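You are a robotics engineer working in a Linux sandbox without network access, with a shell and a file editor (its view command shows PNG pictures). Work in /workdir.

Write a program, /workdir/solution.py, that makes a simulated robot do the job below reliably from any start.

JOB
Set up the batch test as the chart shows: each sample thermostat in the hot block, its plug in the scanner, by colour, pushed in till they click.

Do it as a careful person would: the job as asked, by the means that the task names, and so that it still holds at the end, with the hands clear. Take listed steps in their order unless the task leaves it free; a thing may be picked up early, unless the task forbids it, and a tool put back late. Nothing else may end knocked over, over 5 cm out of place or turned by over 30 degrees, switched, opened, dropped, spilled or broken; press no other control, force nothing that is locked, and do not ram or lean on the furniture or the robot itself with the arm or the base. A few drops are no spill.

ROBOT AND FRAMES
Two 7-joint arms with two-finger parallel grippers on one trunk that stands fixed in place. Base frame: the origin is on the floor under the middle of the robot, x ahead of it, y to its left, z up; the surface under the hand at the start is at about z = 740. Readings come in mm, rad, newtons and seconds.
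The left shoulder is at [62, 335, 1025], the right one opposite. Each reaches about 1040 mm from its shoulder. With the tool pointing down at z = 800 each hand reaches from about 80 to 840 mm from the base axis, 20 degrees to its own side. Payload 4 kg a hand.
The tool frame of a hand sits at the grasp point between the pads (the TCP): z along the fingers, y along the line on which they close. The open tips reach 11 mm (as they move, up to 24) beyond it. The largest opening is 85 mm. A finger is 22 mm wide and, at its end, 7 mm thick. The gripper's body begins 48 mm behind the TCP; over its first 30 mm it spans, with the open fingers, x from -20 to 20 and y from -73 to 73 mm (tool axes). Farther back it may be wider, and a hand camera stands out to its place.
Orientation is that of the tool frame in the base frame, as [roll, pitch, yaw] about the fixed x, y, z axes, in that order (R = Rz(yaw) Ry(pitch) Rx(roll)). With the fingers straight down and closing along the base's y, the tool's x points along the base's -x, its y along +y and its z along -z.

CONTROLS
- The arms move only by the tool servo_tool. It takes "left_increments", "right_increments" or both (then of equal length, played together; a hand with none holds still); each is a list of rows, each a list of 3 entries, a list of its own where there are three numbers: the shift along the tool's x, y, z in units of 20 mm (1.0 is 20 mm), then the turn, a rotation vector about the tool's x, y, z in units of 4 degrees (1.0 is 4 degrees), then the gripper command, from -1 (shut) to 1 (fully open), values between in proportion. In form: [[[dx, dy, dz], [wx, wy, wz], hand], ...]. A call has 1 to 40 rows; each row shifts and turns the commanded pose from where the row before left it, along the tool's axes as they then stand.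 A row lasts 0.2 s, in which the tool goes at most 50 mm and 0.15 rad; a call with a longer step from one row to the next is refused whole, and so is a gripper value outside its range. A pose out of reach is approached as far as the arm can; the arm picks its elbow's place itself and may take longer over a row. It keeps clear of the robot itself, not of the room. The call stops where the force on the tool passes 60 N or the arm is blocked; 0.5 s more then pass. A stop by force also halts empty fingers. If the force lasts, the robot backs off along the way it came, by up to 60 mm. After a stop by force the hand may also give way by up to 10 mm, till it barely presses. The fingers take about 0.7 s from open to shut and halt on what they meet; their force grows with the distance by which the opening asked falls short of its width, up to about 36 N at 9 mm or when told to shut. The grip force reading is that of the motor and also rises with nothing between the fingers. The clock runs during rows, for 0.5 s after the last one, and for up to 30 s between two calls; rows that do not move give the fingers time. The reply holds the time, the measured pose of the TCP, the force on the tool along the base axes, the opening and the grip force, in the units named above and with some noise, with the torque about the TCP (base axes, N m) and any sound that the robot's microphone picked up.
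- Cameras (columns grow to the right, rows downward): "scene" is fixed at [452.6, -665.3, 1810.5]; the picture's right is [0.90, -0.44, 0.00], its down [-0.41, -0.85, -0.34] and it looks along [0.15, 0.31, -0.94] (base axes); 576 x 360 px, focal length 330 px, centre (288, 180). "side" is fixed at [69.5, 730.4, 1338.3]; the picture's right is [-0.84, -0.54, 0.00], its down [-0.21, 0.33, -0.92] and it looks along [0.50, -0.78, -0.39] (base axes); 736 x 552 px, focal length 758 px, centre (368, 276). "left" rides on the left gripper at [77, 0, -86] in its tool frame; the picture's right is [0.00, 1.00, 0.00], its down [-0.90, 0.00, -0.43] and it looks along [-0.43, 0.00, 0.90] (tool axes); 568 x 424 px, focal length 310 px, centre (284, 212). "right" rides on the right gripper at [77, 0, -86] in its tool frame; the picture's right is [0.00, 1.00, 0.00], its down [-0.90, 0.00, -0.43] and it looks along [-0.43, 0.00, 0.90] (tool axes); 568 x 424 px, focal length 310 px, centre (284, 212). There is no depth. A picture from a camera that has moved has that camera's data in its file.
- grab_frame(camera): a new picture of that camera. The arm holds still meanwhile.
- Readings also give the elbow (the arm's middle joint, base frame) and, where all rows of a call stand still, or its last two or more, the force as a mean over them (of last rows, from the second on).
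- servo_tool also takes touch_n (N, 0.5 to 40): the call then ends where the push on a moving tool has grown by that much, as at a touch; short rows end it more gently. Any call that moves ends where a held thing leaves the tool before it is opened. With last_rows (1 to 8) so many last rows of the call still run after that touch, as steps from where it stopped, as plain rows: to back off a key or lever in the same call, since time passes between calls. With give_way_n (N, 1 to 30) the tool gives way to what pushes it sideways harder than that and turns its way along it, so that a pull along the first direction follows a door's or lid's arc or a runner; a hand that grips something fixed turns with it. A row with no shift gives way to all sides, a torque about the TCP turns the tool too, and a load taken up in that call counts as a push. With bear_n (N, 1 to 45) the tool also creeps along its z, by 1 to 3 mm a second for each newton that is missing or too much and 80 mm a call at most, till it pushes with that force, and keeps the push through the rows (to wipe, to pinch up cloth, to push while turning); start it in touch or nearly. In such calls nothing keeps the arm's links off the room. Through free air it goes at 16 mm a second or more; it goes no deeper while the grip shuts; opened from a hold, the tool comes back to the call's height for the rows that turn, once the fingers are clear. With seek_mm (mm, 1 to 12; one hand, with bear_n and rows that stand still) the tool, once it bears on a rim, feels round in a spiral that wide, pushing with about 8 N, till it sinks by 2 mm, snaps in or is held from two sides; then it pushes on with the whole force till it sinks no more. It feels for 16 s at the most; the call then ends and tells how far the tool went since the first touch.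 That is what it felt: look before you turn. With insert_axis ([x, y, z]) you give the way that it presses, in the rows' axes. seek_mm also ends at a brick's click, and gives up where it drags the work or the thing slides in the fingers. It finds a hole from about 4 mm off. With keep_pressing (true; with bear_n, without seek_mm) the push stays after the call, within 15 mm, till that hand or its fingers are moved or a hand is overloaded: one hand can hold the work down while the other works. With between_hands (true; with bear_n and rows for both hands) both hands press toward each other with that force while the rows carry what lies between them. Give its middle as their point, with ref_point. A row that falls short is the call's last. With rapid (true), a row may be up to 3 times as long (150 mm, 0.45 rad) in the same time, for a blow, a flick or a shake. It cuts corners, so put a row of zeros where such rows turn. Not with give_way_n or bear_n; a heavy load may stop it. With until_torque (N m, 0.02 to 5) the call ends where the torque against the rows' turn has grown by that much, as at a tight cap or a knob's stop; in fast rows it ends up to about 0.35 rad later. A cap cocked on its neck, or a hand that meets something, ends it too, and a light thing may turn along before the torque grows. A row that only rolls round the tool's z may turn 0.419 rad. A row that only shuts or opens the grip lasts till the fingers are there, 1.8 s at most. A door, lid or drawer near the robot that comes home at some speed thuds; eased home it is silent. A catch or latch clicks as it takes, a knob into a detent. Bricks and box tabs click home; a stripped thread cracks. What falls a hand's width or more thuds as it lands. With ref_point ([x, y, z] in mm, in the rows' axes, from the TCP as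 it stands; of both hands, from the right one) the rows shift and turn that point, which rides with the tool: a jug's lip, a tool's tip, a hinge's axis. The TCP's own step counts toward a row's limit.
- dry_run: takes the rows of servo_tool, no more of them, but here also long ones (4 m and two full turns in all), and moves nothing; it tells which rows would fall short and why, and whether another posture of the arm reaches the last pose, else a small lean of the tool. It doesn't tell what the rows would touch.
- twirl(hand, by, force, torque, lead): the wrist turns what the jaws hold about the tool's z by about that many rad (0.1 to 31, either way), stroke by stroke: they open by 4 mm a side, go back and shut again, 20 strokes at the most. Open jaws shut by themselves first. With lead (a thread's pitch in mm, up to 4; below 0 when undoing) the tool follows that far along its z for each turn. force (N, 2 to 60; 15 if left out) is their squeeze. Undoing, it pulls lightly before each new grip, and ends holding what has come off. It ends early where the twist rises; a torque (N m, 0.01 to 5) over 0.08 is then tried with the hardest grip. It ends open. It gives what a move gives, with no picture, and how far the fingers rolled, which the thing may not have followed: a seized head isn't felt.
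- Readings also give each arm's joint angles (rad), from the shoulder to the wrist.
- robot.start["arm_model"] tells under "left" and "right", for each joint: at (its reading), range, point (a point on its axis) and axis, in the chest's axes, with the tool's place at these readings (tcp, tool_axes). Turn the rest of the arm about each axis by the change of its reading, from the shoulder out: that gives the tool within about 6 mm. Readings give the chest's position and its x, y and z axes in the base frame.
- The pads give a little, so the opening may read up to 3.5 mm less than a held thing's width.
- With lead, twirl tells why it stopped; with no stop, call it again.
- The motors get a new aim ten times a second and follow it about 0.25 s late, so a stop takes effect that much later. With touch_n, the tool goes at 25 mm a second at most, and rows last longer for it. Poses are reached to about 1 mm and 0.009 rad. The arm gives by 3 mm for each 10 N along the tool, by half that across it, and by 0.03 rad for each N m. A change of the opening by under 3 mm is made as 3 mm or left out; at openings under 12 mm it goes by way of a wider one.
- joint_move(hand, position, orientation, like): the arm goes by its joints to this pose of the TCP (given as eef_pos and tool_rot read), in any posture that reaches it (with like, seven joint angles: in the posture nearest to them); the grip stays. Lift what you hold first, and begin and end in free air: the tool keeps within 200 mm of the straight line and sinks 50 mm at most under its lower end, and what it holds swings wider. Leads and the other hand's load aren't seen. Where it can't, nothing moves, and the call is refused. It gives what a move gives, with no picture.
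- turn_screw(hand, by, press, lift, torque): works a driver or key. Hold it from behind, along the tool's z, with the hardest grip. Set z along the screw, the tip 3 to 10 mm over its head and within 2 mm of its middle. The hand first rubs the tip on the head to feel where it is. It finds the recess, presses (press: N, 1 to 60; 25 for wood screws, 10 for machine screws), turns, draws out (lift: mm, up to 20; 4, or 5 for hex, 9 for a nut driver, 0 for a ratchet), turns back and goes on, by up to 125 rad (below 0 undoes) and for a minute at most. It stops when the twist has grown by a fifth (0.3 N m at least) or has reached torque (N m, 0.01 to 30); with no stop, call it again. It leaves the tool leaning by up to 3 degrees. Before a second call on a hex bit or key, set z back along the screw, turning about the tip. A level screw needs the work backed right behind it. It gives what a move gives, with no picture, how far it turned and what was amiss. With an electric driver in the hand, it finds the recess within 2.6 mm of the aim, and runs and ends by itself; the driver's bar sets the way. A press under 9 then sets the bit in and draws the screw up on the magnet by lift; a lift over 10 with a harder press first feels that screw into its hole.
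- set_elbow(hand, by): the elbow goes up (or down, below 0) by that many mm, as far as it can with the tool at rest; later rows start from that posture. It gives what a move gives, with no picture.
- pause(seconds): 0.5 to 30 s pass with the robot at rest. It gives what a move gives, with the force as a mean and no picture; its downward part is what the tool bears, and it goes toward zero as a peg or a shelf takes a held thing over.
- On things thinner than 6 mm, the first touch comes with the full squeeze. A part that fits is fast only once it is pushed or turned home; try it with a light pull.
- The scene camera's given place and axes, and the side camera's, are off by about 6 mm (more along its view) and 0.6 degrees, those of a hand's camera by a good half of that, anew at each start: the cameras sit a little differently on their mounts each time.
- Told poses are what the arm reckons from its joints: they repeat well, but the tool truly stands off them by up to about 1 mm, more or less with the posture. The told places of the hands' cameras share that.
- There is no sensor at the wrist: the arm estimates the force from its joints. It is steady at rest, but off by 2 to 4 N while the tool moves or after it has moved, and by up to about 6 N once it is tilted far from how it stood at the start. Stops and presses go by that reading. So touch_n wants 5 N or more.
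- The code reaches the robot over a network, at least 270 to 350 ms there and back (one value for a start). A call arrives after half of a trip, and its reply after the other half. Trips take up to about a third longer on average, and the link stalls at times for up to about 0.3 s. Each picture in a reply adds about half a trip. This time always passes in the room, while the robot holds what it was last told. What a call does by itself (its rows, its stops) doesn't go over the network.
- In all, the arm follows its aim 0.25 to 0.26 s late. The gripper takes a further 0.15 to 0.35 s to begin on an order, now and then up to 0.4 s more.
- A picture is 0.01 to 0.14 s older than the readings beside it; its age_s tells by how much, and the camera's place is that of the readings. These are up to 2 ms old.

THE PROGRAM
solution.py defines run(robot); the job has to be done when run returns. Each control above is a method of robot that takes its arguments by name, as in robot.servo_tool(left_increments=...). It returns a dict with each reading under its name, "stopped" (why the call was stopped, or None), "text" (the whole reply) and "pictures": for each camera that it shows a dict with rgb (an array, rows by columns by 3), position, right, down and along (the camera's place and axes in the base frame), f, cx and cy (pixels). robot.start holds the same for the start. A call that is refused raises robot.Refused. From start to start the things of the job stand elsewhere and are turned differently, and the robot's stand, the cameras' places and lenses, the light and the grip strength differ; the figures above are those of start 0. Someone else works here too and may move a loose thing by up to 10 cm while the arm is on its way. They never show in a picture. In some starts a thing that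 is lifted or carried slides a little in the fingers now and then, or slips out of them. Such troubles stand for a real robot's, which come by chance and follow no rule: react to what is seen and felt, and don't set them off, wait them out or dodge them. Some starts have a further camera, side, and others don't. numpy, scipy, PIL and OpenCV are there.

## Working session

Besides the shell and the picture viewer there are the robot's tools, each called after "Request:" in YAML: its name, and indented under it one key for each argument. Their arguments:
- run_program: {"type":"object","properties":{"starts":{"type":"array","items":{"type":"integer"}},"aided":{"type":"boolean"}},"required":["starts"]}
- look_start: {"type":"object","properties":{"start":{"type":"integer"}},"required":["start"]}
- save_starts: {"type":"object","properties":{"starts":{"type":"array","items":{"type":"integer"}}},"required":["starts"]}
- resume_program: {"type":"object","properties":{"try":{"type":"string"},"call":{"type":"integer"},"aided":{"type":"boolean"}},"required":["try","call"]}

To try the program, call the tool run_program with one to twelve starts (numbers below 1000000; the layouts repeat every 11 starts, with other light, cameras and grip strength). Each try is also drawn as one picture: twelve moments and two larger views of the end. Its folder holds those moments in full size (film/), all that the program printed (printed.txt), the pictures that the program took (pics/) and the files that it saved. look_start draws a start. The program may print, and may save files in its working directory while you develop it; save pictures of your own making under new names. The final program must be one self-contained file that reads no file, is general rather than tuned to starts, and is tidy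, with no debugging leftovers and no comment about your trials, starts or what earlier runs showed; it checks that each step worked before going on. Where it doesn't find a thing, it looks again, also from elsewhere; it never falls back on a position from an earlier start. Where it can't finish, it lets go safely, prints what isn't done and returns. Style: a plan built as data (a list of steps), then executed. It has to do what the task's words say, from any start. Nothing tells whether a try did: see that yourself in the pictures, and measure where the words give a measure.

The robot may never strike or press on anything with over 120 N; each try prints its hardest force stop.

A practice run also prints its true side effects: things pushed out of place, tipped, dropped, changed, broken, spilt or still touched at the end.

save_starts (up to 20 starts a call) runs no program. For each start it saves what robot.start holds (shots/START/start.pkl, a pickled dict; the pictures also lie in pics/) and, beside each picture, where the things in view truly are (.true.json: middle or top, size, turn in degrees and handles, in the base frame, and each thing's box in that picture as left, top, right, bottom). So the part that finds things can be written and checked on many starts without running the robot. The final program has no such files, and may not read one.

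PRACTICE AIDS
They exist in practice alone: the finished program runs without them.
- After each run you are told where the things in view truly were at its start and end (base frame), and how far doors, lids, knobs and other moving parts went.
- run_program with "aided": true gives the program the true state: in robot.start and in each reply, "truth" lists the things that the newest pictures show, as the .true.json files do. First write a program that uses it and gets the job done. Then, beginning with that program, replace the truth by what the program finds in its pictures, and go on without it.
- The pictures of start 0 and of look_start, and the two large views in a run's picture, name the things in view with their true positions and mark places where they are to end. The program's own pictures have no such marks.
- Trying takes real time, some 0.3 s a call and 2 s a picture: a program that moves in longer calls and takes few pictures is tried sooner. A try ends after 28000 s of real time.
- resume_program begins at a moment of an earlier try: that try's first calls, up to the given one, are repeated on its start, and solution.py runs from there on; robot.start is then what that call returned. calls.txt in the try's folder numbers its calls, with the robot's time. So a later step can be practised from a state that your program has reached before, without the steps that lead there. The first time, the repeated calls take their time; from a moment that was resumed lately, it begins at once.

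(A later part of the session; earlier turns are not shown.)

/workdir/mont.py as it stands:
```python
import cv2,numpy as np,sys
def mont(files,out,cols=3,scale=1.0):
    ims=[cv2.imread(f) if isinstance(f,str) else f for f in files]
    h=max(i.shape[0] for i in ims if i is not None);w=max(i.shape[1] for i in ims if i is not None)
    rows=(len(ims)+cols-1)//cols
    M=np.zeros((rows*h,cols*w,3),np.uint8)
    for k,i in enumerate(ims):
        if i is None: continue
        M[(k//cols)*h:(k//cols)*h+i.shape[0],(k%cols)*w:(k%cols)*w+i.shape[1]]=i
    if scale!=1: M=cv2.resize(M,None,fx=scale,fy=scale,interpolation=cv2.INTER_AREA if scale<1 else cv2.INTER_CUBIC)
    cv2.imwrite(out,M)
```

View /workdir/v/a.png

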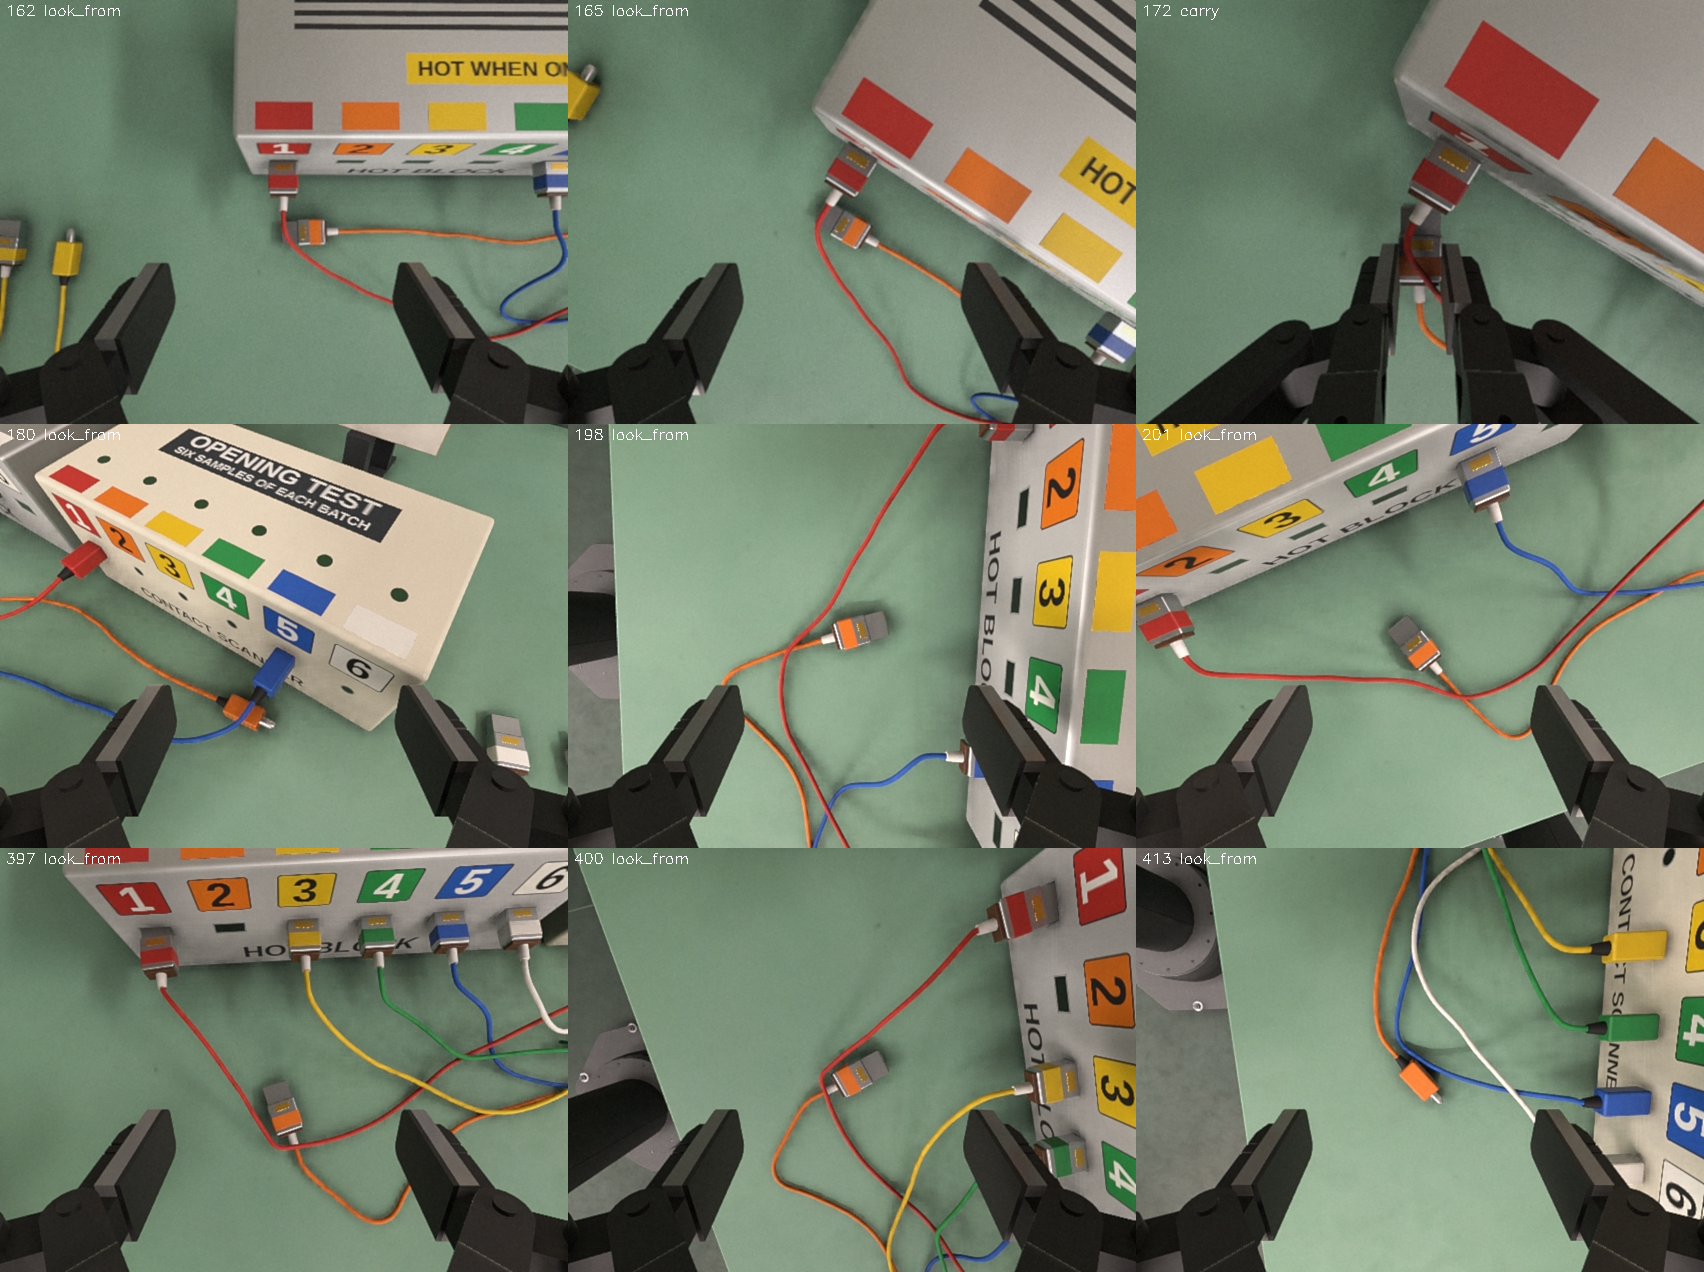

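```bash
cd /workdir && for s in 16 17 21 13; do echo == $s; cat runs/008_start$s/printed.txt | grep -v "push \[" | grep -v "calibrat" | grep -v "set_opening\|carry/pic\|push_home/pic" | cut -c1-150 | awk '/picture/{printf "%s ", $1; next} {print}' | head -90; done
```

```text
== 16
   .1 joint_move left find_boxes/swing_to 7.2 [330.1, 600.0, 1060.5] 85.3 [-0.777, 0.18, 0.017, 1.611, -0.007, 1.353, 0.4] None None
   .2 joint_move right find_boxes/swing_to 14.8 [329.6, -600.2, 1060.3] 85.3 [-0.829, 0.182, -0.051, 1.611, 0.012, 1.351, 0.38] None None
.20 .34 .39 .42 .45 .48 order [('ot', 236), ('bt', 281), ('rp', 346), ('gt', 508), ('yp', 559), ('op', 605), ('wp', 624), ('wt', 652), ('bp', 875), ('yt', 2687), ('gp', 2738)
.51 ('orange', 'thermostat') move right ('orange', 'thermostat') home [-114.65   80.1     5.      1.59] tilt 20 swing 0 opening 32 [-19.  63.  45.  -0.]
   .69 servo_tool right plug_in/push_home/move 125.8 [616.8, -378.7, 807.9] 18.0 [-17.9, 13.6, 1.5] None snap
.75 order [('op', 240), ('bt', 281), ('rp', 346), ('gt', 508), ('yp', 560), ('wp', 624), ('wt', 652), ('bp', 874), ('yt', 2688), ('gp', 2738), ('rt', 2832
   .76 dry_run fly right hand would fall short: row 4, 5, 6 (row 4: joint 6, 7 at its end (1 is at the shoulder); short by 27.0 mm and 0.07 rad; anoth
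   .78 joint_move right plug_in/line_up/look_from/travel/fly/swing_to 142.8 [244.1, -625.9, 890.4] 85.3 [-1.885, 0.464, -0.653, 2.077, -0.239, 0.744, 
.80 .83 ('orange', 'plug') move right ('orange', 'plug') home [-108.6  -344.39    5.5    -1.51] tilt 15 swing 0 opening 27 [ -16.27 -223.12   45.      0.  ]
   .98 servo_tool right plug_in/push_home/move 173.9 [414.4, -580.7, 806.9] 12.9 [-10.5, 7.6, 3.7] None snap
.104 order [('bt', 281), ('rp', 346), ('wt', 381), ('gt', 508), ('yp', 560), ('bp', 574), ('yt', 2688), ('gp', 2738), ('wp', 2800), ('rt', 2832)]
.107 ('blue', 'thermostat') move right ('blue', 'thermostat') home [-173.8    64.07    5.      1.65] tilt 20 swing 0 opening 32 [-19. -63.  45.  -0.]
   .124 servo_tool right plug_in/push_home/move 212.2 [527.7, -467.8, 808.8] 18.0 [-13.8, 12.1, 2.0] None snap
.130 order [('bp', 300), ('rp', 346), ('wt', 381), ('gt', 508), ('yp', 560), ('yt', 2688), ('gp', 2738), ('wp', 2800), ('rt', 2832)]
.133 ('blue', 'plug') move right ('blue', 'plug') home [-136.35 -390.04    5.5    -1.49] tilt 15 swing 0 opening 27 [ -16.15 -337.12   45.      0.  ]
   .150 servo_tool right plug_in/push_home/move 249.5 [334.4, -662.2, 807.4] 12.9 [-17.9, 12.8, 5.1] None snap
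.156 order [('rp', 346), ('wt', 380), ('gt', 507), ('yp', 560), ('yt', 2688), ('gp', 2738), ('wp', 2800), ('rt', 2832)]
.159 ('red', 'plug') move right ('red', 'plug') home [-82.82 129.11   5.5    0.09] tilt 20 swing 0 opening 27 [ -16.31 -185.12   45.      0.  ]
   .174 servo_tool right plug_in/push_home/move 285.4 [440.7, -553.3, 807.8] 12.9 [-10.3, 8.9, 3.5] None snap
.180 order [('rt', 0), ('wp', 300), ('gt', 507), ('yp', 560), ('wt', 900), ('yt', 2688), ('gp', 2738)]
.183 .186 ('red', 'thermostat') move right ('red', 'thermostat') home [-88.73 169.87   5.     1.  ] tilt 20 swing 0 opening 32 [-19. 105.  45.  -0.]
   .204 servo_tool right plug_in/push_home/move 328.1 [646.4, -348.6, 807.3] 18.0 [-15.6, 11.8, 1.9] None snap
.210 order [('wp', 300), ('gt', 507), ('yp', 560), ('wt', 900), ('yt', 2688), ('gp', 2738)]
.213 ('white', 'plug') move right ('white', 'plug') home [ -51.26 -400.09    5.5    -0.13] tilt 15 swing 0 opening 27 [ -16.11 -375.12   45.      0.  ]
   .227 servo_tool right plug_in/push_home/move 359.4 [307.2, -688.5, 807.0] 12.9 [-8.0, 6.6, 2.5] None snap
.233 order [('wt', 0), ('gt', 508), ('yp', 560), ('yt', 2688), ('gp', 2737)]
.236 ('white', 'thermostat') move right ('white', 'thermostat') home [ -46.31 -356.25    5.     -0.09] tilt 15 swing 0 opening 26 [ -19. -105.   45.   -0.]
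   .253 servo_tool right plug_in/push_home/move 394.4 [498.8, -498.5, 807.8] 18.0 [-13.5, 12.0, 2.9] None snap
.259 order [('gt', 508), ('yp', 560), ('yt', 2688), ('gp', 2737)]
.262 ('green', 'thermostat') move right ('green', 'plug') aside [ 135.55 -559.79    5.5    -0.13] tilt 15 swing 0 opening 27 [-100.   -579.79    7.     -0.
.275 ('green', 'thermostat') move right ('green', 'thermostat') home [ 140.87 -516.35    5.     -0.11] tilt 15 swing 0 opening 32 [-19. -21.  45.  -0.]
   .291 servo_tool right plug_in/push_home/move 457.4 [558.2, -438.6, 808.8] 18.0 [-11.7, 10.3, 2.0] None snap
.297 order [('gp', 0), ('yp', 560), ('yt', 2688)]
.300 .303    .306 dry_run fly left hand would fall short: row 4, 5, 6, 7 (row 4: the arm would meet the robot's body; short by 130.0 mm and 0.209 rad; another p
   .308 joint_move left plug_in/line_up/search/look_at/look_from/travel/fly/swing_to 490.4 [273.9, -483.0, 919.2] 85.3 [1.307, 1.089, -0.016, 0.586, 0
.310 .315 ('green', 'plug') move right ('green', 'plug') home [-109.58 -376.96    5.5    -1.08] tilt 15 swing 0 opening 27 [ -16.19 -299.12   45.      0.  ]
   .330 servo_tool right plug_in/push_home/move 526.8 [361.0, -634.3, 807.4] 12.9 [-9.8, 10.7, 4.1] None snap
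.336 order [('yp', 560), ('yt', 2688)]
.339 ('yellow', 'plug') move right ('yellow', 'plug') aside [117.61 192.58   5.5    0.18] tilt 15 swing -40 opening 45 [-100.    132.58    7.      0.18]
.352 ('yellow', 'plug') move right ('yellow', 'thermostat') aside [109.97 235.5    5.     0.19] tilt 15 swing 0 opening 32 [-100.    235.5     6.5     0.19
.365 .368 .371 .374 .377 .380 TROUBLE ('yellow', 'plug') it does not stay in sight
order [('yp', 602), ('yt', 2589)]
.383 .386 .389 .392 .395 .398 TROUBLE ('yellow', 'plug') it does not stay in sight
order [('yt', 2589)]
.401 ('yellow', 'thermostat') move right ('yellow', 'thermostat') home [-99.84 235.46   5.     0.17] tilt 20 swing 0 opening 32 [-19.  21.  45.  -0.]
   .418 servo_tool right plug_in/push_home/move 668.7 [586.3, -407.5, 808.5] 18.0 [-14.0, 9.3, 1.2] None snap
.424 == 17
   .1 joint_move left find_boxes/swing_to 8.1 [330.0, 599.9, 1060.3] 85.2 [-0.813, 0.178, -0.031, 1.614, 0.007, 1.346, 0.384] None None
   .2 joint_move right find_boxes/swing_to 15.2 [330.0, -600.2, 1059.9] 85.2 [-0.789, 0.18, -0.005, 1.613, 0.007, 1.349, 0.384] None None
.26 .29 .32 .35 .55 .58 order [('ot', 209), ('bt', 260), ('bp', 292), ('op', 439), ('gt', 459), ('yp', 517), ('wt', 541), ('rp', 571), ('wp', 828), ('gp', 2676), ('rt', 2690)
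   .59 dry_run fly left hand would fall short: row 3, 4, 5, 6 (row 3: joint 7 at its end (1 is at the shoulder); short by 41.0 mm and 0.262 rad; anoth
   .61 joint_move left plug_in/line_up/look_from/travel/fly/swing_to 108.6 [618.9, 129.5, 889.8] 85.2 [0.634, 0.944, 0.342, 0.949, 0.044, 1.422, -2.00
.63 ('orange', 'thermostat') move left ('orange', 'thermostat') home [-106.79   46.29    5.      1.61] tilt 20 swing 0 opening 32 [-19.  63.  45.   0.]
   .82 servo_tool left plug_in/push_home/move 138.1 [707.0, 167.2, 806.5] 18.0 [-20.2, 1.5, 3.8] None snap
.88 order [('op', 0), ('bt', 260), ('bp', 292), ('gt', 459), ('yp', 517), ('wt', 541), ('rp', 572), ('wp', 828), ('gp', 2676), ('rt', 2691), ('yt', 2697)]
.93 .96 ('orange', 'plug') move right ('orange', 'plug') home [ -93.74 -346.64    5.5    -1.45] tilt 20 swing 0 opening 27 [ -17.44 -222.89   45.      0.  ]
   .110 servo_tool right plug_in/push_home/move 180.2 [702.8, -118.5, 807.5] 12.9 [-6.6, -1.0, -0.8] None snap
.116 order [('bt', 259), ('bp', 293), ('wt', 399), ('gt', 460), ('yp', 517), ('rp', 572), ('gp', 2676), ('rt', 2691), ('yt', 2697), ('wp', 2783)]
   .117 dry_run fly right hand would fall short: row 4, 5, 6 (row 4: joint 7 at its end (1 is at the shoulder); short by 46.0 mm and 0.262 rad; anothe
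   .119 joint_move right plug_in/line_up/look_from/travel/fly/swing_to 196.4 [568.9, 134.8, 889.4] 84.9 [0.456, 0.915, -0.375, 1.049, 0.035, 0.976, 0.
.121 ('blue', 'thermostat') move right ('blue', 'thermostat') home [-156.17   51.59    5.      1.52] tilt 20 swing 0 opening 32 [-19. -63.  45.   0.]
   .136 servo_tool right plug_in/push_home/move 220.6 [703.2, 41.8, 808.1] 18.0 [-7.4, 0.2, 0.2] None snap
.142 order [('bp', 0), ('wt', 399), ('gt', 460), ('yp', 517), ('rp', 572), ('gp', 2676), ('rt', 2691), ('yt', 2697), ('wp', 2783)]
.145 ('blue', 'plug') move right ('blue', 'plug') home [-181.21 -404.18    5.5    -1.63] tilt 20 swing 0 opening 27 [ -17.41 -336.89   45.      0.  ]
   .160 servo_tool right plug_in/push_home/move 255.1 [703.0, -232.3, 808.0] 12.9 [-9.9, -1.5, 2.0] None snap
.166 order [('wt', 399), ('gt', 460), ('yp', 517), ('rp', 572), ('gp', 2676), ('rt', 2691), ('yt', 2697), ('wp', 2762)]
.169 ('white', 'thermostat') move right ('white', 'plug') aside [  10.93 -505.15    5.5    -0.17] tilt 15 swing -40 opening 45 [-140.   -585.15    7.     -
.182 ('white', 'thermostat') move right ('white', 'thermostat') home [  18.27 -461.66    5.     -0.16] tilt 25 swing 0 opening 32 [ -19. -105.   45.    0.]
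   .199 servo_tool right plug_in/push_home/move 315.2 [702.0, 0.2, 806.7] 18.0 [-14.4, -2.0, 1.5] None snap
.205 order [('wp', 0), ('gt', 460), ('yp', 517), ('rp', 572), ('gp', 2676), ('rt', 2691), ('yt', 2697)]
.208 .211 ('white', 'plug') move right ('white', 'plug') home [-152.32 -452.28    5.5    -1.7 ] tilt 20 swing 0 opening 27 [ -17.4  -374.89   45.      0.  ]
   .227 servo_tool right plug_in/push_home/move 357.0 [703.1, -270.1, 808.6] 12.9 [-14.5, 0.5, 3.4] None snap
.233 order [('gt', 460), ('yp', 517), ('rp', 572), ('gp', 2676), ('rt', 2691), ('yt', 2697)]
.236 ('green', 'thermostat') move right ('green', 'plug') aside [  40.53 -550.89    5.5    -0.63] tilt 15 swing 0 opening 27 [-140.   -590.89    7.     -0.
.249 ('green', 'thermostat') move right ('green', 'thermostat') home [  65.43 -514.96    5.     -0.49] tilt 20 swing 0 opening 32 [-19. -21.  45.   0.]
   .266 servo_tool right plug_in/push_home/move 418.2 [703.2, 84.3, 808.3] 18.0 [-13.0, -1.5, 0.2] None snap
.272 order [('gp', 0), ('yp', 517), ('rp', 572), ('rt', 2691), ('yt', 2697)]
.275 .278 .281 ('green', 'plug') move right ('green', 'plug') home [-148.5  -362.94    5.5    -2.2 ] tilt 20 swing 0 opening 27 [ -17.42 -298.89   45.      0.  ]
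   .295 servo_tool right plug_in/push_home/move 461.5 [703.0, -194.5, 808.1] 12.9 [-6.5, -1.4, 0.8] None snap
.301 order [('yp', 517), ('rp', 572), ('rt', 2691), ('yt', 2697)]
.306 ('yellow', 'plug') move left ('yellow', 'plug') aside [ 28.55 208.25   5.5    0.56] tilt 15 swing 60 opening 54 [-100.     68.25    7.      0.56]
.319 ('yellow', 'plug') move left ('yellow', 'thermostat') aside [  4.67 245.66   5.     0.58] tilt 15 swing 0 opening 32 [-80.   245.66   6.5    0.58]
.334 .339 ('yellow', 'plug') move left ('yellow', 'plug') home [-102.06   70.88    5.5     1.94] tilt 25 swing 0 opening 21 [ -17.43 -260.89   45.      0.  ]
   .355 servo_tool left plug_in/push_home/move 565.5 [700.8, -157.3, 805.0] 13.2 [-19.1, 3.1, 0.7] None snap
.361 order [('yt', 0), ('rp', 545), ('rt', 2779)]
.364 .367 .370 ('yellow', 'thermostat') move left ('yellow', 'thermostat') aside [-94.36  84.16   5.     1.47] tilt 25 swing -180 opening 32 [-120.    104.16    6.5 
.383 ('yellow', 'thermostat') move left ('yellow', 'thermostat') home [-120.95   99.38    5.      1.63] tilt 20 swing 0 opening 32 [-19.  21.  45.   0.]
   .399 servo_tool left plug_in/push_home/move 632.5 [704.5, 125.4, 808.6] 18.0 [-13.4, -0.4, 3.7] None snap
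.405 order [('rp', 527), ('rt', 2662)]
.408 .411 .414 .417 .420 .423 .426 .429 .432 .435 .438 .441 TROUBLE ('red', 'plug') it does not stay in sight
order [('rp', 465), ('rt', 900)]
.444 .447 .450 .453 .456 .459 .462 .465 .468 .471 .474 .477 TROUBLE ('red', 'plug') it does not stay in sight
order [('rt', 900)]
.480 .483 .486 .489 .492 .495 .498 .501 .504 .507 .510 .513 .516 .519 .522 .525 .528 .531 .534 .537 .540 .543 TROUBLE ('red', 'thermostat') it does not stay in sight
order [('rt', 900)]
.546 .549 .552 .555 .558 .561 .564 .567 .570 .573 .576 .579 .582 .585 .588 .591 .594 .597 .600 .603 .606 .609 .612 .615 TROUBLE ('red', 'thermostat') it does not stay in sight
== 21
   .1 joint_move left find_boxes/swing_to 9.1 [330.1, 599.9, 1059.8] 85.3 [-0.75, 0.178, 0.045, 1.616, -0.007, 1.346, 0.396] None None
   .2 joint_move right find_boxes/swing_to 16.4 [330.5, -599.8, 1060.1] 85.3 [-0.777, 0.18, 0.012, 1.613, -0.002, 1.349, 0.389] None None
.26 .29 .32 .35 .55 .58 order [('bt', 237), ('ot', 269), ('gt', 425), ('yp', 458), ('op', 523), ('rp', 577), ('wt', 588), ('bp', 629), ('wp', 834), ('yt', 2701), ('rt', 2704)
   .59 dry_run fly left hand would fall short: row 3, 4, 5, 6 (row 3: joint 7 at its end (1 is at the shoulder); short by 44.0 mm and 0.262 rad; anoth
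   .61 joint_move left plug_in/line_up/look_from/travel/fly/swing_to 112.0 [576.3, 123.0, 889.9] 85.3 [0.712, 0.871, 0.384, 1.115, 0.014, 1.361, -2.07
.63 ('blue', 'thermostat') move left ('blue', 'thermostat') home [-147.4    40.89    5.      1.63] tilt 20 swing 0 opening 32 [-19. -63.  45.   0.]
   .78 servo_tool left plug_in/push_home/move 136.8 [703.1, 42.7, 807.6] 18.0 [-8.7, 1.5, 0.3] None snap
.84 order [('ot', 271), ('bp', 300), ('gt', 425), ('yp', 458), ('op', 522), ('rp', 577), ('wt', 588), ('wp', 834), ('yt', 2701), ('rt', 2704), ('gp', 2951
.87 ('orange', 'thermostat') move left ('orange', 'thermostat') home [-113.44  116.67    5.      1.6 ] tilt 20 swing 0 opening 32 [-19.  63.  45.   0.]
   .102 servo_tool left plug_in/push_home/move 171.5 [702.3, 168.6, 808.4] 18.0 [-7.9, 0.1, 0.1] None snap
.108 order [('op', 220), ('bp', 300), ('gt', 425), ('rp', 577), ('yp', 578), ('wt', 588), ('wp', 834), ('yt', 2701), ('rt', 2764), ('gp', 2951)]
.111 .114 ('orange', 'plug') move left ('orange', 'plug') home [ -98.73 -341.08    5.5    -1.56] tilt 20 swing 0 opening 21 [ -16.57 -223.18   45.      0.  ]
   .131 servo_tool left plug_in/push_home/move 214.9 [703.2, -117.4, 807.7] 13.3 [-21.3, 4.4, 4.3] None snap
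.137 order [('bp', 260), ('gt', 485), ('wt', 519), ('rp', 577), ('yp', 578), ('gp', 2651), ('yt', 2701), ('wp', 2712), ('rt', 2764)]
.142 .145 ('blue', 'plug') move right ('blue', 'plug') home [-113.75 -423.39    5.5    -1.5 ] tilt 20 swing 0 opening 27 [ -16.39 -337.18   45.      0.  ]
   .161 servo_tool right plug_in/push_home/move 262.3 [702.8, -232.3, 808.1] 13.0 [-19.4, -2.5, 3.6] None snap
.167 order [('gt', 424), ('wt', 537), ('rp', 577), ('yp', 578), ('gp', 2670), ('wp', 2696), ('yt', 2701), ('rt', 2764)]
.170 ('green', 'thermostat') move right ('green', 'thermostat') home [ -40.31 -532.96    5.     -0.58] tilt 20 swing 0 opening 32 [-19. -21.  45.   0.]
   .189 servo_tool right plug_in/push_home/move 305.2 [706.2, 84.1, 807.9] 18.0 [-21.6, -3.6, 3.4] None snap
.195 order [('gp', 0), ('wt', 539), ('rp', 577), ('yp', 578), ('wp', 2694), ('yt', 2701), ('rt', 2764)]
.198 .201 .204 ('green', 'plug') move right ('green', 'plug') home [-112.58 -369.77    5.5    -1.46] tilt 20 swing 0 opening 27 [ -16.45 -299.18   45.      0.  ]
   .219 servo_tool right plug_in/push_home/move 349.9 [703.3, -193.9, 807.3] 13.0 [-13.5, -1.7, 3.0] None snap
.225 order [('rp', 577), ('yp', 578), ('wt', 715), ('wp', 2697), ('yt', 2701), ('rt', 2764)]
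.230 .233 ('red', 'plug') move left ('red', 'plug') aside [150.48 176.21   5.5   -0.06] tilt 25 swing -40 opening 45 [-100.    156.21    7.     -0.06]
.246 ('red', 'plug') move left ('red', 'thermostat') aside [153.56 219.76   5.    -0.04] tilt 25 swing 0 opening 32 [-100.    219.76    6.5    -0.04]
.259 .262 ('red', 'plug') move left ('red', 'plug') home [-97.57 152.6    5.5   -0.91] tilt 20 swing 0 opening 27 [ -16.64 -185.18   45.      0.  ]
   .276 servo_tool left plug_in/push_home/move 442.6 [702.1, -79.3, 807.6] 13.0 [-8.2, 0.1, -0.3] None snap
.282 order [('rt', 0), ('yp', 457), ('wt', 715), ('wp', 2697), ('yt', 2721)]
.285 .288 .291 ('red', 'thermostat') move left ('red', 'thermostat') home [-140.77   16.66    5.      1.81] tilt 20 swing 0 opening 32 [-19. 105.  45.   0.]
   .308 servo_tool left plug_in/push_home/move 489.1 [703.6, 210.5, 807.5] 18.0 [-14.2, 1.5, 1.8] None snap
.314 order [('yp', 457), ('wt', 715), ('wp', 2697), ('yt', 2721)]
.317 ('yellow', 'plug') move left ('yellow', 'thermostat') aside [ -1.91 319.93   5.    -0.2 ] tilt 15 swing 0 opening 32 [-80.   379.93   6.5   -0.2 ]
.330 ('yellow', 'plug') move left ('yellow', 'plug') home [-11.2  276.96   5.5   -0.22] tilt 25 swing 0 opening 27 [ -16.51 -261.18   45.      0.  ]
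   .346 servo_tool left plug_in/push_home/move 552.0 [701.4, -155.7, 806.9] 13.0 [-11.4, 4.1, 1.1] None snap
.352 order [('yt', 0), ('wt', 715), ('wp', 2697)]
.355 .358 .361 .364 ('yellow', 'thermostat') move left ('yellow', 'thermostat') home [-138.25   93.19    5.      1.64] tilt 20 swing 0 opening 32 [-19.  21.  45.   0.]
   .380 servo_tool left plug_in/push_home/move 603.2 [703.3, 126.7, 807.6] 18.0 [-12.6, 0.6, 2.2] None snap
.386 order [('wt', 715), ('wp', 2697)]
   .389 dry_run fly right hand would fall short: row 4, 5, 6 (row 4: joint 6, 7 at its end (1 is at the shoulder); short by 211.0 mm and 0.768 rad; an
   .391 joint_move right plug_in/line_up/look_from/travel/fly/swing_to 628.2 [724.0, -349.0, 890.3] 85.0 [-0.344, 1.014, -0.325, 0.852, -0.169, 1.288,
.393 .396 ('white', 'thermostat') move right ('white', 'thermostat') aside [  44.95 -443.45    5.     -0.45] tilt 55 swing 60 opening 56 [-100.   -403.45    6.5
TROUBLE ('white', 'thermostat') the fingers shut to 0.0 mm on it
order [('wt', 538), ('wp', 2695)]
.406 .409 .412 .415 ('white', 'thermostat') move right ('white', 'thermostat') aside [  38.65 -415.65    5.      0.43] tilt 15 swing 60 opening 62 [ -80.   -415.65    6.5
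.428 .431 .434 ('white', 'thermostat') move right ('white', 'thermostat') aside [ -79.   -412.4     5.      1.31] tilt 15 swing 60 opening 62 [-140.   -372.4     6.5
.447 .450    .451 dry_run fly right hand would fall short: row 1, 2, 3, 4 (row 1: joint 4 at its end (1 is at the shoulder); short by 1.0 mm and 0.192 rad; anot
   .453 joint_move right plug_in/line_up/look_from/travel/fly/swing_to 735.8 [723.5, -363.2, 889.9] 85.3 [-0.267, 1.061, -0.326, 0.684, 0.021, 1.445, 
.455    .456 dry_run fly right hand would fall short: row 1, 2, 3, 4 (row 1: joint 4 at its end (1 is at the shoulder); short by 1.0 mm and 0.244 rad; anot
   .458 joint_move right plug_in/line_up/look_from/travel/fly/swing_to 751.6 [724.1, -353.6, 890.1] 85.3 [0.188, 1.031, 0.342, 0.726, -0.028, 1.422, -
.460    .461 dry_run fly right hand would fall short: row 1, 2, 3, 4 (row 1: joint 4 at its end (1 is at the shoulder); short by 2.0 mm and 0.175 rad; anot
   .463 joint_move right plug_in/line_up/look_from/travel/fly/swing_to 767.5 [723.7, -363.2, 889.8] 85.3 [-0.274, 1.058, -0.354, 0.696, 0.047, 1.433, 
.465    .466 dry_run fly right hand would fall short: row 1, 2, 3, 4 (row 1: joint 4 at its end (1 is at the shoulder); short by 2.0 mm and 0.244 rad; anot
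   .468 joint_move right plug_in/line_up/look_from/travel/fly/swing_to 783.2 [723.7, -353.7, 890.0] 85.3 [0.197, 1.028, 0.367, 0.738, -0.052, 1.414, -
.470 TROUBLE ('white', 'thermostat') it does not stay in sight
order [('wp', 2702)]
.473 .476    .477 dry_run fly right hand would fall short: row 1, 2, 3, 4 (row 1: joint 4 at its end (1 is at the shoulder); short by 2.0 mm and 0.192 rad; anot
   .479 joint_move right plug_in/line_up/look_from/travel/fly/swing_to 813.9 [723.3, -363.7, 890.5] 85.3 [-0.269, 1.063, -0.342, 0.679, 0.04, 1.45, 1.
.481    .482 dry_run fly right hand would fall short: row 1, 2, 3, 4 (row 1: joint 4 at its end (1 is at the shoulder); short by 2.0 mm and 0.262 rad; anot
   .484 joint_move right plug_in/line_up/look_from/travel/fly/swing_to 828.8 [723.6, -353.5, 889.9] 85.3 [0.199, 1.028, 0.367, 0.738, -0.049, 1.414, -
.486    .487 dry_run fly right hand would fall short: row 1, 2, 3, 4 (row 1: joint 4 at its end (1 is at the shoulder); short by 2.0 mm and 0.192 rad; anot
   .489 joint_move right plug_in/line_up/look_from/travel/fly/swing_to 844.5 [723.6, -363.2, 890.2] 85.3 [-0.265, 1.059, -0.332, 0.686, 0.028, 1.443, 
.491    .492 dry_run fly right hand would fall short: row 1, 2, 3, 4 (row 1: joint 4 at its end (1 is at the shoulder); short by 2.0 mm and 0.227 rad; anot
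   .494 joint_move right plug_in/line_up/look_from/travel/fly/swing_to 859.5 [723.2, -353.6, 889.5] 85.3 [0.197, 1.026, 0.365, 0.744, -0.052, 1.408, -
.496 TROUBLE ('white', 'plug') it does not stay in sight
order [('wp', 2702)]
   .497 dry_run fly right hand would fall short: row 1, 2, 3, 4 (row 1: joint 4 at its end (1 is at the shoulder); short by 2.0 mm and 0.192 rad; anot
   .499 joint_move right plug_in/line_up/look_from/travel/fly/swing_to 875.3 [724.2, -363.7, 889.5] 85.3 [-0.267, 1.058, -0.332, 0.691, 0.028, 1.436, 
.501    .502 dry_run fly right hand would fall short: row 1, 2, 3, 4 (row 1: joint 4 at its end (1 is at the shoulder); short by 1.0 mm and 0.244 rad; anot
   .504 joint_move right plug_in/line_up/look_from/travel/fly/swing_to 890.1 [723.7, -353.2, 890.1] 85.3 [0.194, 1.026, 0.349, 0.738, -0.033, 1.412, -
.506 .509 .512 .515    .516 dry_run fly right hand would fall short: row 1, 2, 3, 4 (row 1: joint 4 at its end (1 is at the shoulder); short by 2.0 mm and 0.262 rad; anot
   .518 joint_move right plug_in/line_up/look_from/travel/fly/swing_to 926.7 [723.8, -352.8, 890.1] 85.3 [0.183, 1.025, 0.316, 0.738, -0.009, 1.412, -
.520 TROUBLE ('white', 'plug') it does not stay in sight
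== 13
   .1 joint_move left find_boxes/swing_to 7.3 [329.9, 600.1, 1059.7] 85.3 [-0.768, 0.18, 0.028, 1.613, -0.007, 1.349, 0.394] None None
   .2 joint_move right find_boxes/swing_to 16.7 [330.1, -600.3, 1060.5] 85.3 [-0.768, 0.178, 0.026, 1.614, -0.005, 1.347, 0.391] None None
.20 .34 .39 .42 .45 .48 order [('bp', 216), ('ot', 342), ('rp', 357), ('bt', 382), ('yp', 393), ('gt', 418), ('op', 437), ('wt', 569), ('wp', 806), ('gp', 2661), ('rt', 2867)
.51 ('blue', 'plug') move right ('blue', 'plug') home [-130.99 -344.84    5.5    -1.42] tilt 15 swing 0 opening 27 [ -16.54 -336.87   45.      0.  ]
   .66 servo_tool right plug_in/push_home/move 123.4 [334.3, -662.3, 807.5] 13.2 [-8.2, 10.4, 0.9] None snap
.72 order [('bt', 0), ('ot', 342), ('rp', 357), ('yp', 393), ('op', 437), ('wt', 469), ('gt', 658), ('gp', 2661), ('rt', 2867), ('yt', 2932), ('wp', 2982)
.75 .78 ('blue', 'thermostat') move right ('blue', 'thermostat') home [-193.64   49.64    5.      1.82] tilt 20 swing 0 opening 32 [-19. -63.  45.  -0.]
   .93 servo_tool right plug_in/push_home/move 162.3 [526.7, -467.2, 808.4] 18.1 [-5.2, 5.1, 1.2] None snap
.99 order [('ot', 341), ('yp', 393), ('op', 438), ('wt', 469), ('rp', 556), ('gt', 658), ('gp', 2661), ('rt', 2867), ('yt', 2932), ('wp', 2982)]
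.102 ('orange', 'thermostat') move right ('orange', 'thermostat') aside [-42.6   41.65   5.     1.44] tilt 25 swing -40 opening 56 [-100.    -18.35    6.5 
.115 .118 ('orange', 'thermostat') move right ('orange', 'thermostat') home [-100.19  -17.74    5.      0.61] tilt 20 swing 0 opening 32 [-19.  63.  45.  -0.]
   .136 servo_tool right plug_in/push_home/move 219.1 [616.9, -378.8, 808.6] 18.1 [-15.0, 13.6, 1.3] None snap
.142 order [('op', 0), ('yp', 394), ('rp', 398), ('wt', 469), ('gt', 658), ('yt', 2633), ('gp', 2661), ('rt', 2867), ('wp', 2982)]
.145 .148 ('orange', 'plug') move right ('orange', 'plug') home [-106.48 -345.09    5.5    -1.52] tilt 15 swing 0 opening 27 [ -16.69 -222.87   45.      0.  ]
   .162 servo_tool right plug_in/push_home/move 256.1 [413.5, -580.5, 807.8] 13.2 [-7.6, 6.4, 3.1] None snap
.168 order [('yp', 394), ('rp', 398), ('wt', 469), ('gt', 639), ('yt', 2633), ('gp', 2661), ('wp', 2682), ('rt', 2867)]
.171 ('yellow', 'plug') move right ('yellow', 'thermostat') aside [ 19.97 231.99   5.    -0.06] tilt 15 swing 0 opening 32 [-100.    331.99    6.5    -0.06
.184 ('yellow', 'plug') move right ('yellow', 'plug') home [ 16.33 188.43   5.5   -0.09] tilt 15 swing 0 opening 27 [ -16.64 -260.87   45.      0.  ]
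   .200 servo_tool right plug_in/push_home/move 314.3 [387.8, -608.9, 807.0] 12.7 [-14.8, 15.8, 2.8] None snap
.206 order [('yt', 0), ('rp', 357), ('wt', 469), ('gt', 639), ('gp', 2661), ('wp', 2682), ('rt', 2866)]
.209 .212    .213 dry_run fly right hand would fall short: row 3, 4, 5, 6 (row 3: joint 7 at its end (1 is at the shoulder); short by 9.0 mm and 0.07 rad; anoth
   .215 joint_move right plug_in/line_up/look_from/travel/fly/swing_to 342.8 [572.7, -286.3, 889.8] 84.8 [-0.325, 0.71, -0.438, 1.461, 0.023, 1.047, 1
.217    .218 dry_run fly right hand would fall short: row 3 (row 3: joint 6, 7 at its end (1 is at the shoulder); short by 2.0 mm and 0.436 rad; another po
   .220 joint_move right plug_in/line_up/look_from/travel/fly/swing_to 358.9 [572.5, -280.3, 890.1] 84.8 [0.489, 0.728, 0.45, 1.403, -0.052, 1.152, -1
.222 ('yellow', 'thermostat') move right ('yellow', 'thermostat') aside [-122.44  109.53    5.      1.81] tilt 25 swing -180 opening 26 [-140.    129.53   
   .233 dry_run fly right hand would fall short: row 2, 3, 4 (row 2: joint 6, 7 at its end (1 is at the shoulder); short by 2.0 mm and 0.227 rad; anot
   .235 joint_move right plug_in/line_up/look_from/travel/fly/swing_to 389.0 [564.2, -263.1, 889.7] 84.8 [-0.398, 0.569, -0.55, 1.806, 0.089, 0.581, 0
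.237 ('yellow', 'thermostat') move right ('yellow', 'thermostat') aside [-135.21  110.47    5.      1.71] tilt 15 swing 20 opening 45 [-160.    130.47    6
.250 ('yellow', 'thermostat') move right ('yellow', 'thermostat') home [-149.23  106.23    5.      1.99] tilt 40 swing 0 opening 32 [-19.  21.  45.  -0.]
TROUBLE ('yellow', 'thermostat') it did not click
order [('wt', 469), ('yt', 120), ('gt', 639), ('rp', 680), ('gp', 2661), ('wp', 2682), ('rt', 3143)]
   .276 dry_run fly right hand would fall short: row 5, 6 (row 5: joint 7 at its end (1 is at the shoulder); short by 68.0 mm and 0.0 rad; another pos
   .278 joint_move right plug_in/line_up/look_from/travel/fly/swing_to 454.4 [237.4, -786.6, 889.7] 85.3 [-1.695, 0.571, -0.522, 1.759, 0.089, 0.717, 
.280 ('white', 'thermostat') move right ('white', 'plug') aside [ 135.35 -483.87    5.5     0.52] tilt 15 swing 0 opening 27 [-100.   -503.87    7.      0.
.293 ('white', 'thermostat') move right ('white', 'thermostat') home [ 113.8  -445.64    5.      0.52] tilt 15 swing 0 opening 32 [ -19. -105.   45.   -0.]
   .309 servo_tool right plug_in/push_home/move 502.1 [498.5, -498.0, 808.3] 18.1 [-7.5, 8.8, 2.9] None snap
.315 order [('wp', 0), ('yt', 100), ('gt', 639), ('rp', 680), ('gp', 2661), ('rt', 3143)]
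.318 .321 ('white', 'plug') move right ('white', 'plug') home [-100.11 -451.05    5.5    -0.96] tilt 15 swing 0 opening 27 [ -16.49 -374.87   45.      0.  ]
   .336 servo_tool right plug_in/push_home/move 541.6 [308.2, -689.3, 807.9] 13.2 [-8.0, 6.4, 2.2] None snap
.342 order [('gp', 461), ('yt', 100), ('rp', 680), ('gt', 900), ('rt', 3143)]
.345 ('green', 'plug') move right ('green', 'plug') home [ -31.96 -569.13    5.5     0.58] tilt 15 swing 0 opening 27 [ -16.59 -298.87   45.      0.  ]
   .362 servo_tool right plug_in/push_home/move 577.1 [361.5, -635.4, 807.7] 12.7 [-12.8, 12.0, 4.2] None snap
.368 order [('gt', 0), ('yt', 100), ('rp', 680), ('rt', 3143)]
.371 .374 ('green', 'thermostat') move right ('green', 'thermostat') home [ -55.31 -535.03    5.     -0.43] tilt 15 swing 0 opening 32 [-19. -21.  45.  -0.]
   .391 servo_tool right plug_in/push_home/move 619.6 [558.1, -438.5, 807.6] 18.1 [-12.6, 11.3, 3.5] None snap
.397 order [('yt', 100), ('rp', 679), ('rt', 3144)]
TROUBLE ('yellow', 'thermostat') no hand can get at it
order [('rp', 679), ('rt', 3144)]
.400 ('red', 'plug') move right ('red', 'plug') aside [-47.89 152.59   5.5    0.86] tilt 15 swing -120 opening 61 [-140.    132.59    7.      0.86]
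.413 ('red', 'plug') move right ('red', 'plug') home [-132.83  138.45    5.5     1.12] tilt 20 swing 0 opening 27 [ -16.74 -184.87   45.      0.  ]
   .429 servo_tool right plug_in/push_home/move 678.7 [440.5, -553.2, 808.2] 12.7 [-12.0, 10.3, 4.7] None snap
.435 order [('rt', 0)]
.438 ('red', 'thermostat') move right ('red', 'thermostat') home [-65.86 169.06   5.     1.47] tilt 20 swing 0 opening 32 [-19. 105.  45.  -0.]
   .454 servo_tool right plug_in/push_home/move 712.5 [645.7, -348.4, 808.8] 18.1 [-9.1, 8.1, 3.9] None snap
.460 
```

```bash
cd /workdir && python3 view.py 008_start16 339 352 365 368 401 424 && cp v/a.png v/b.png && python3 view.py 008_start17 58 306 319 334 408 411 414 417 420 && cp v/a.png v/c.png && python3 view.py 008_start21 32 170 204 393 396 406 415 434 455 && cp v/a.png v/d.png
```

```text
(no output)
```

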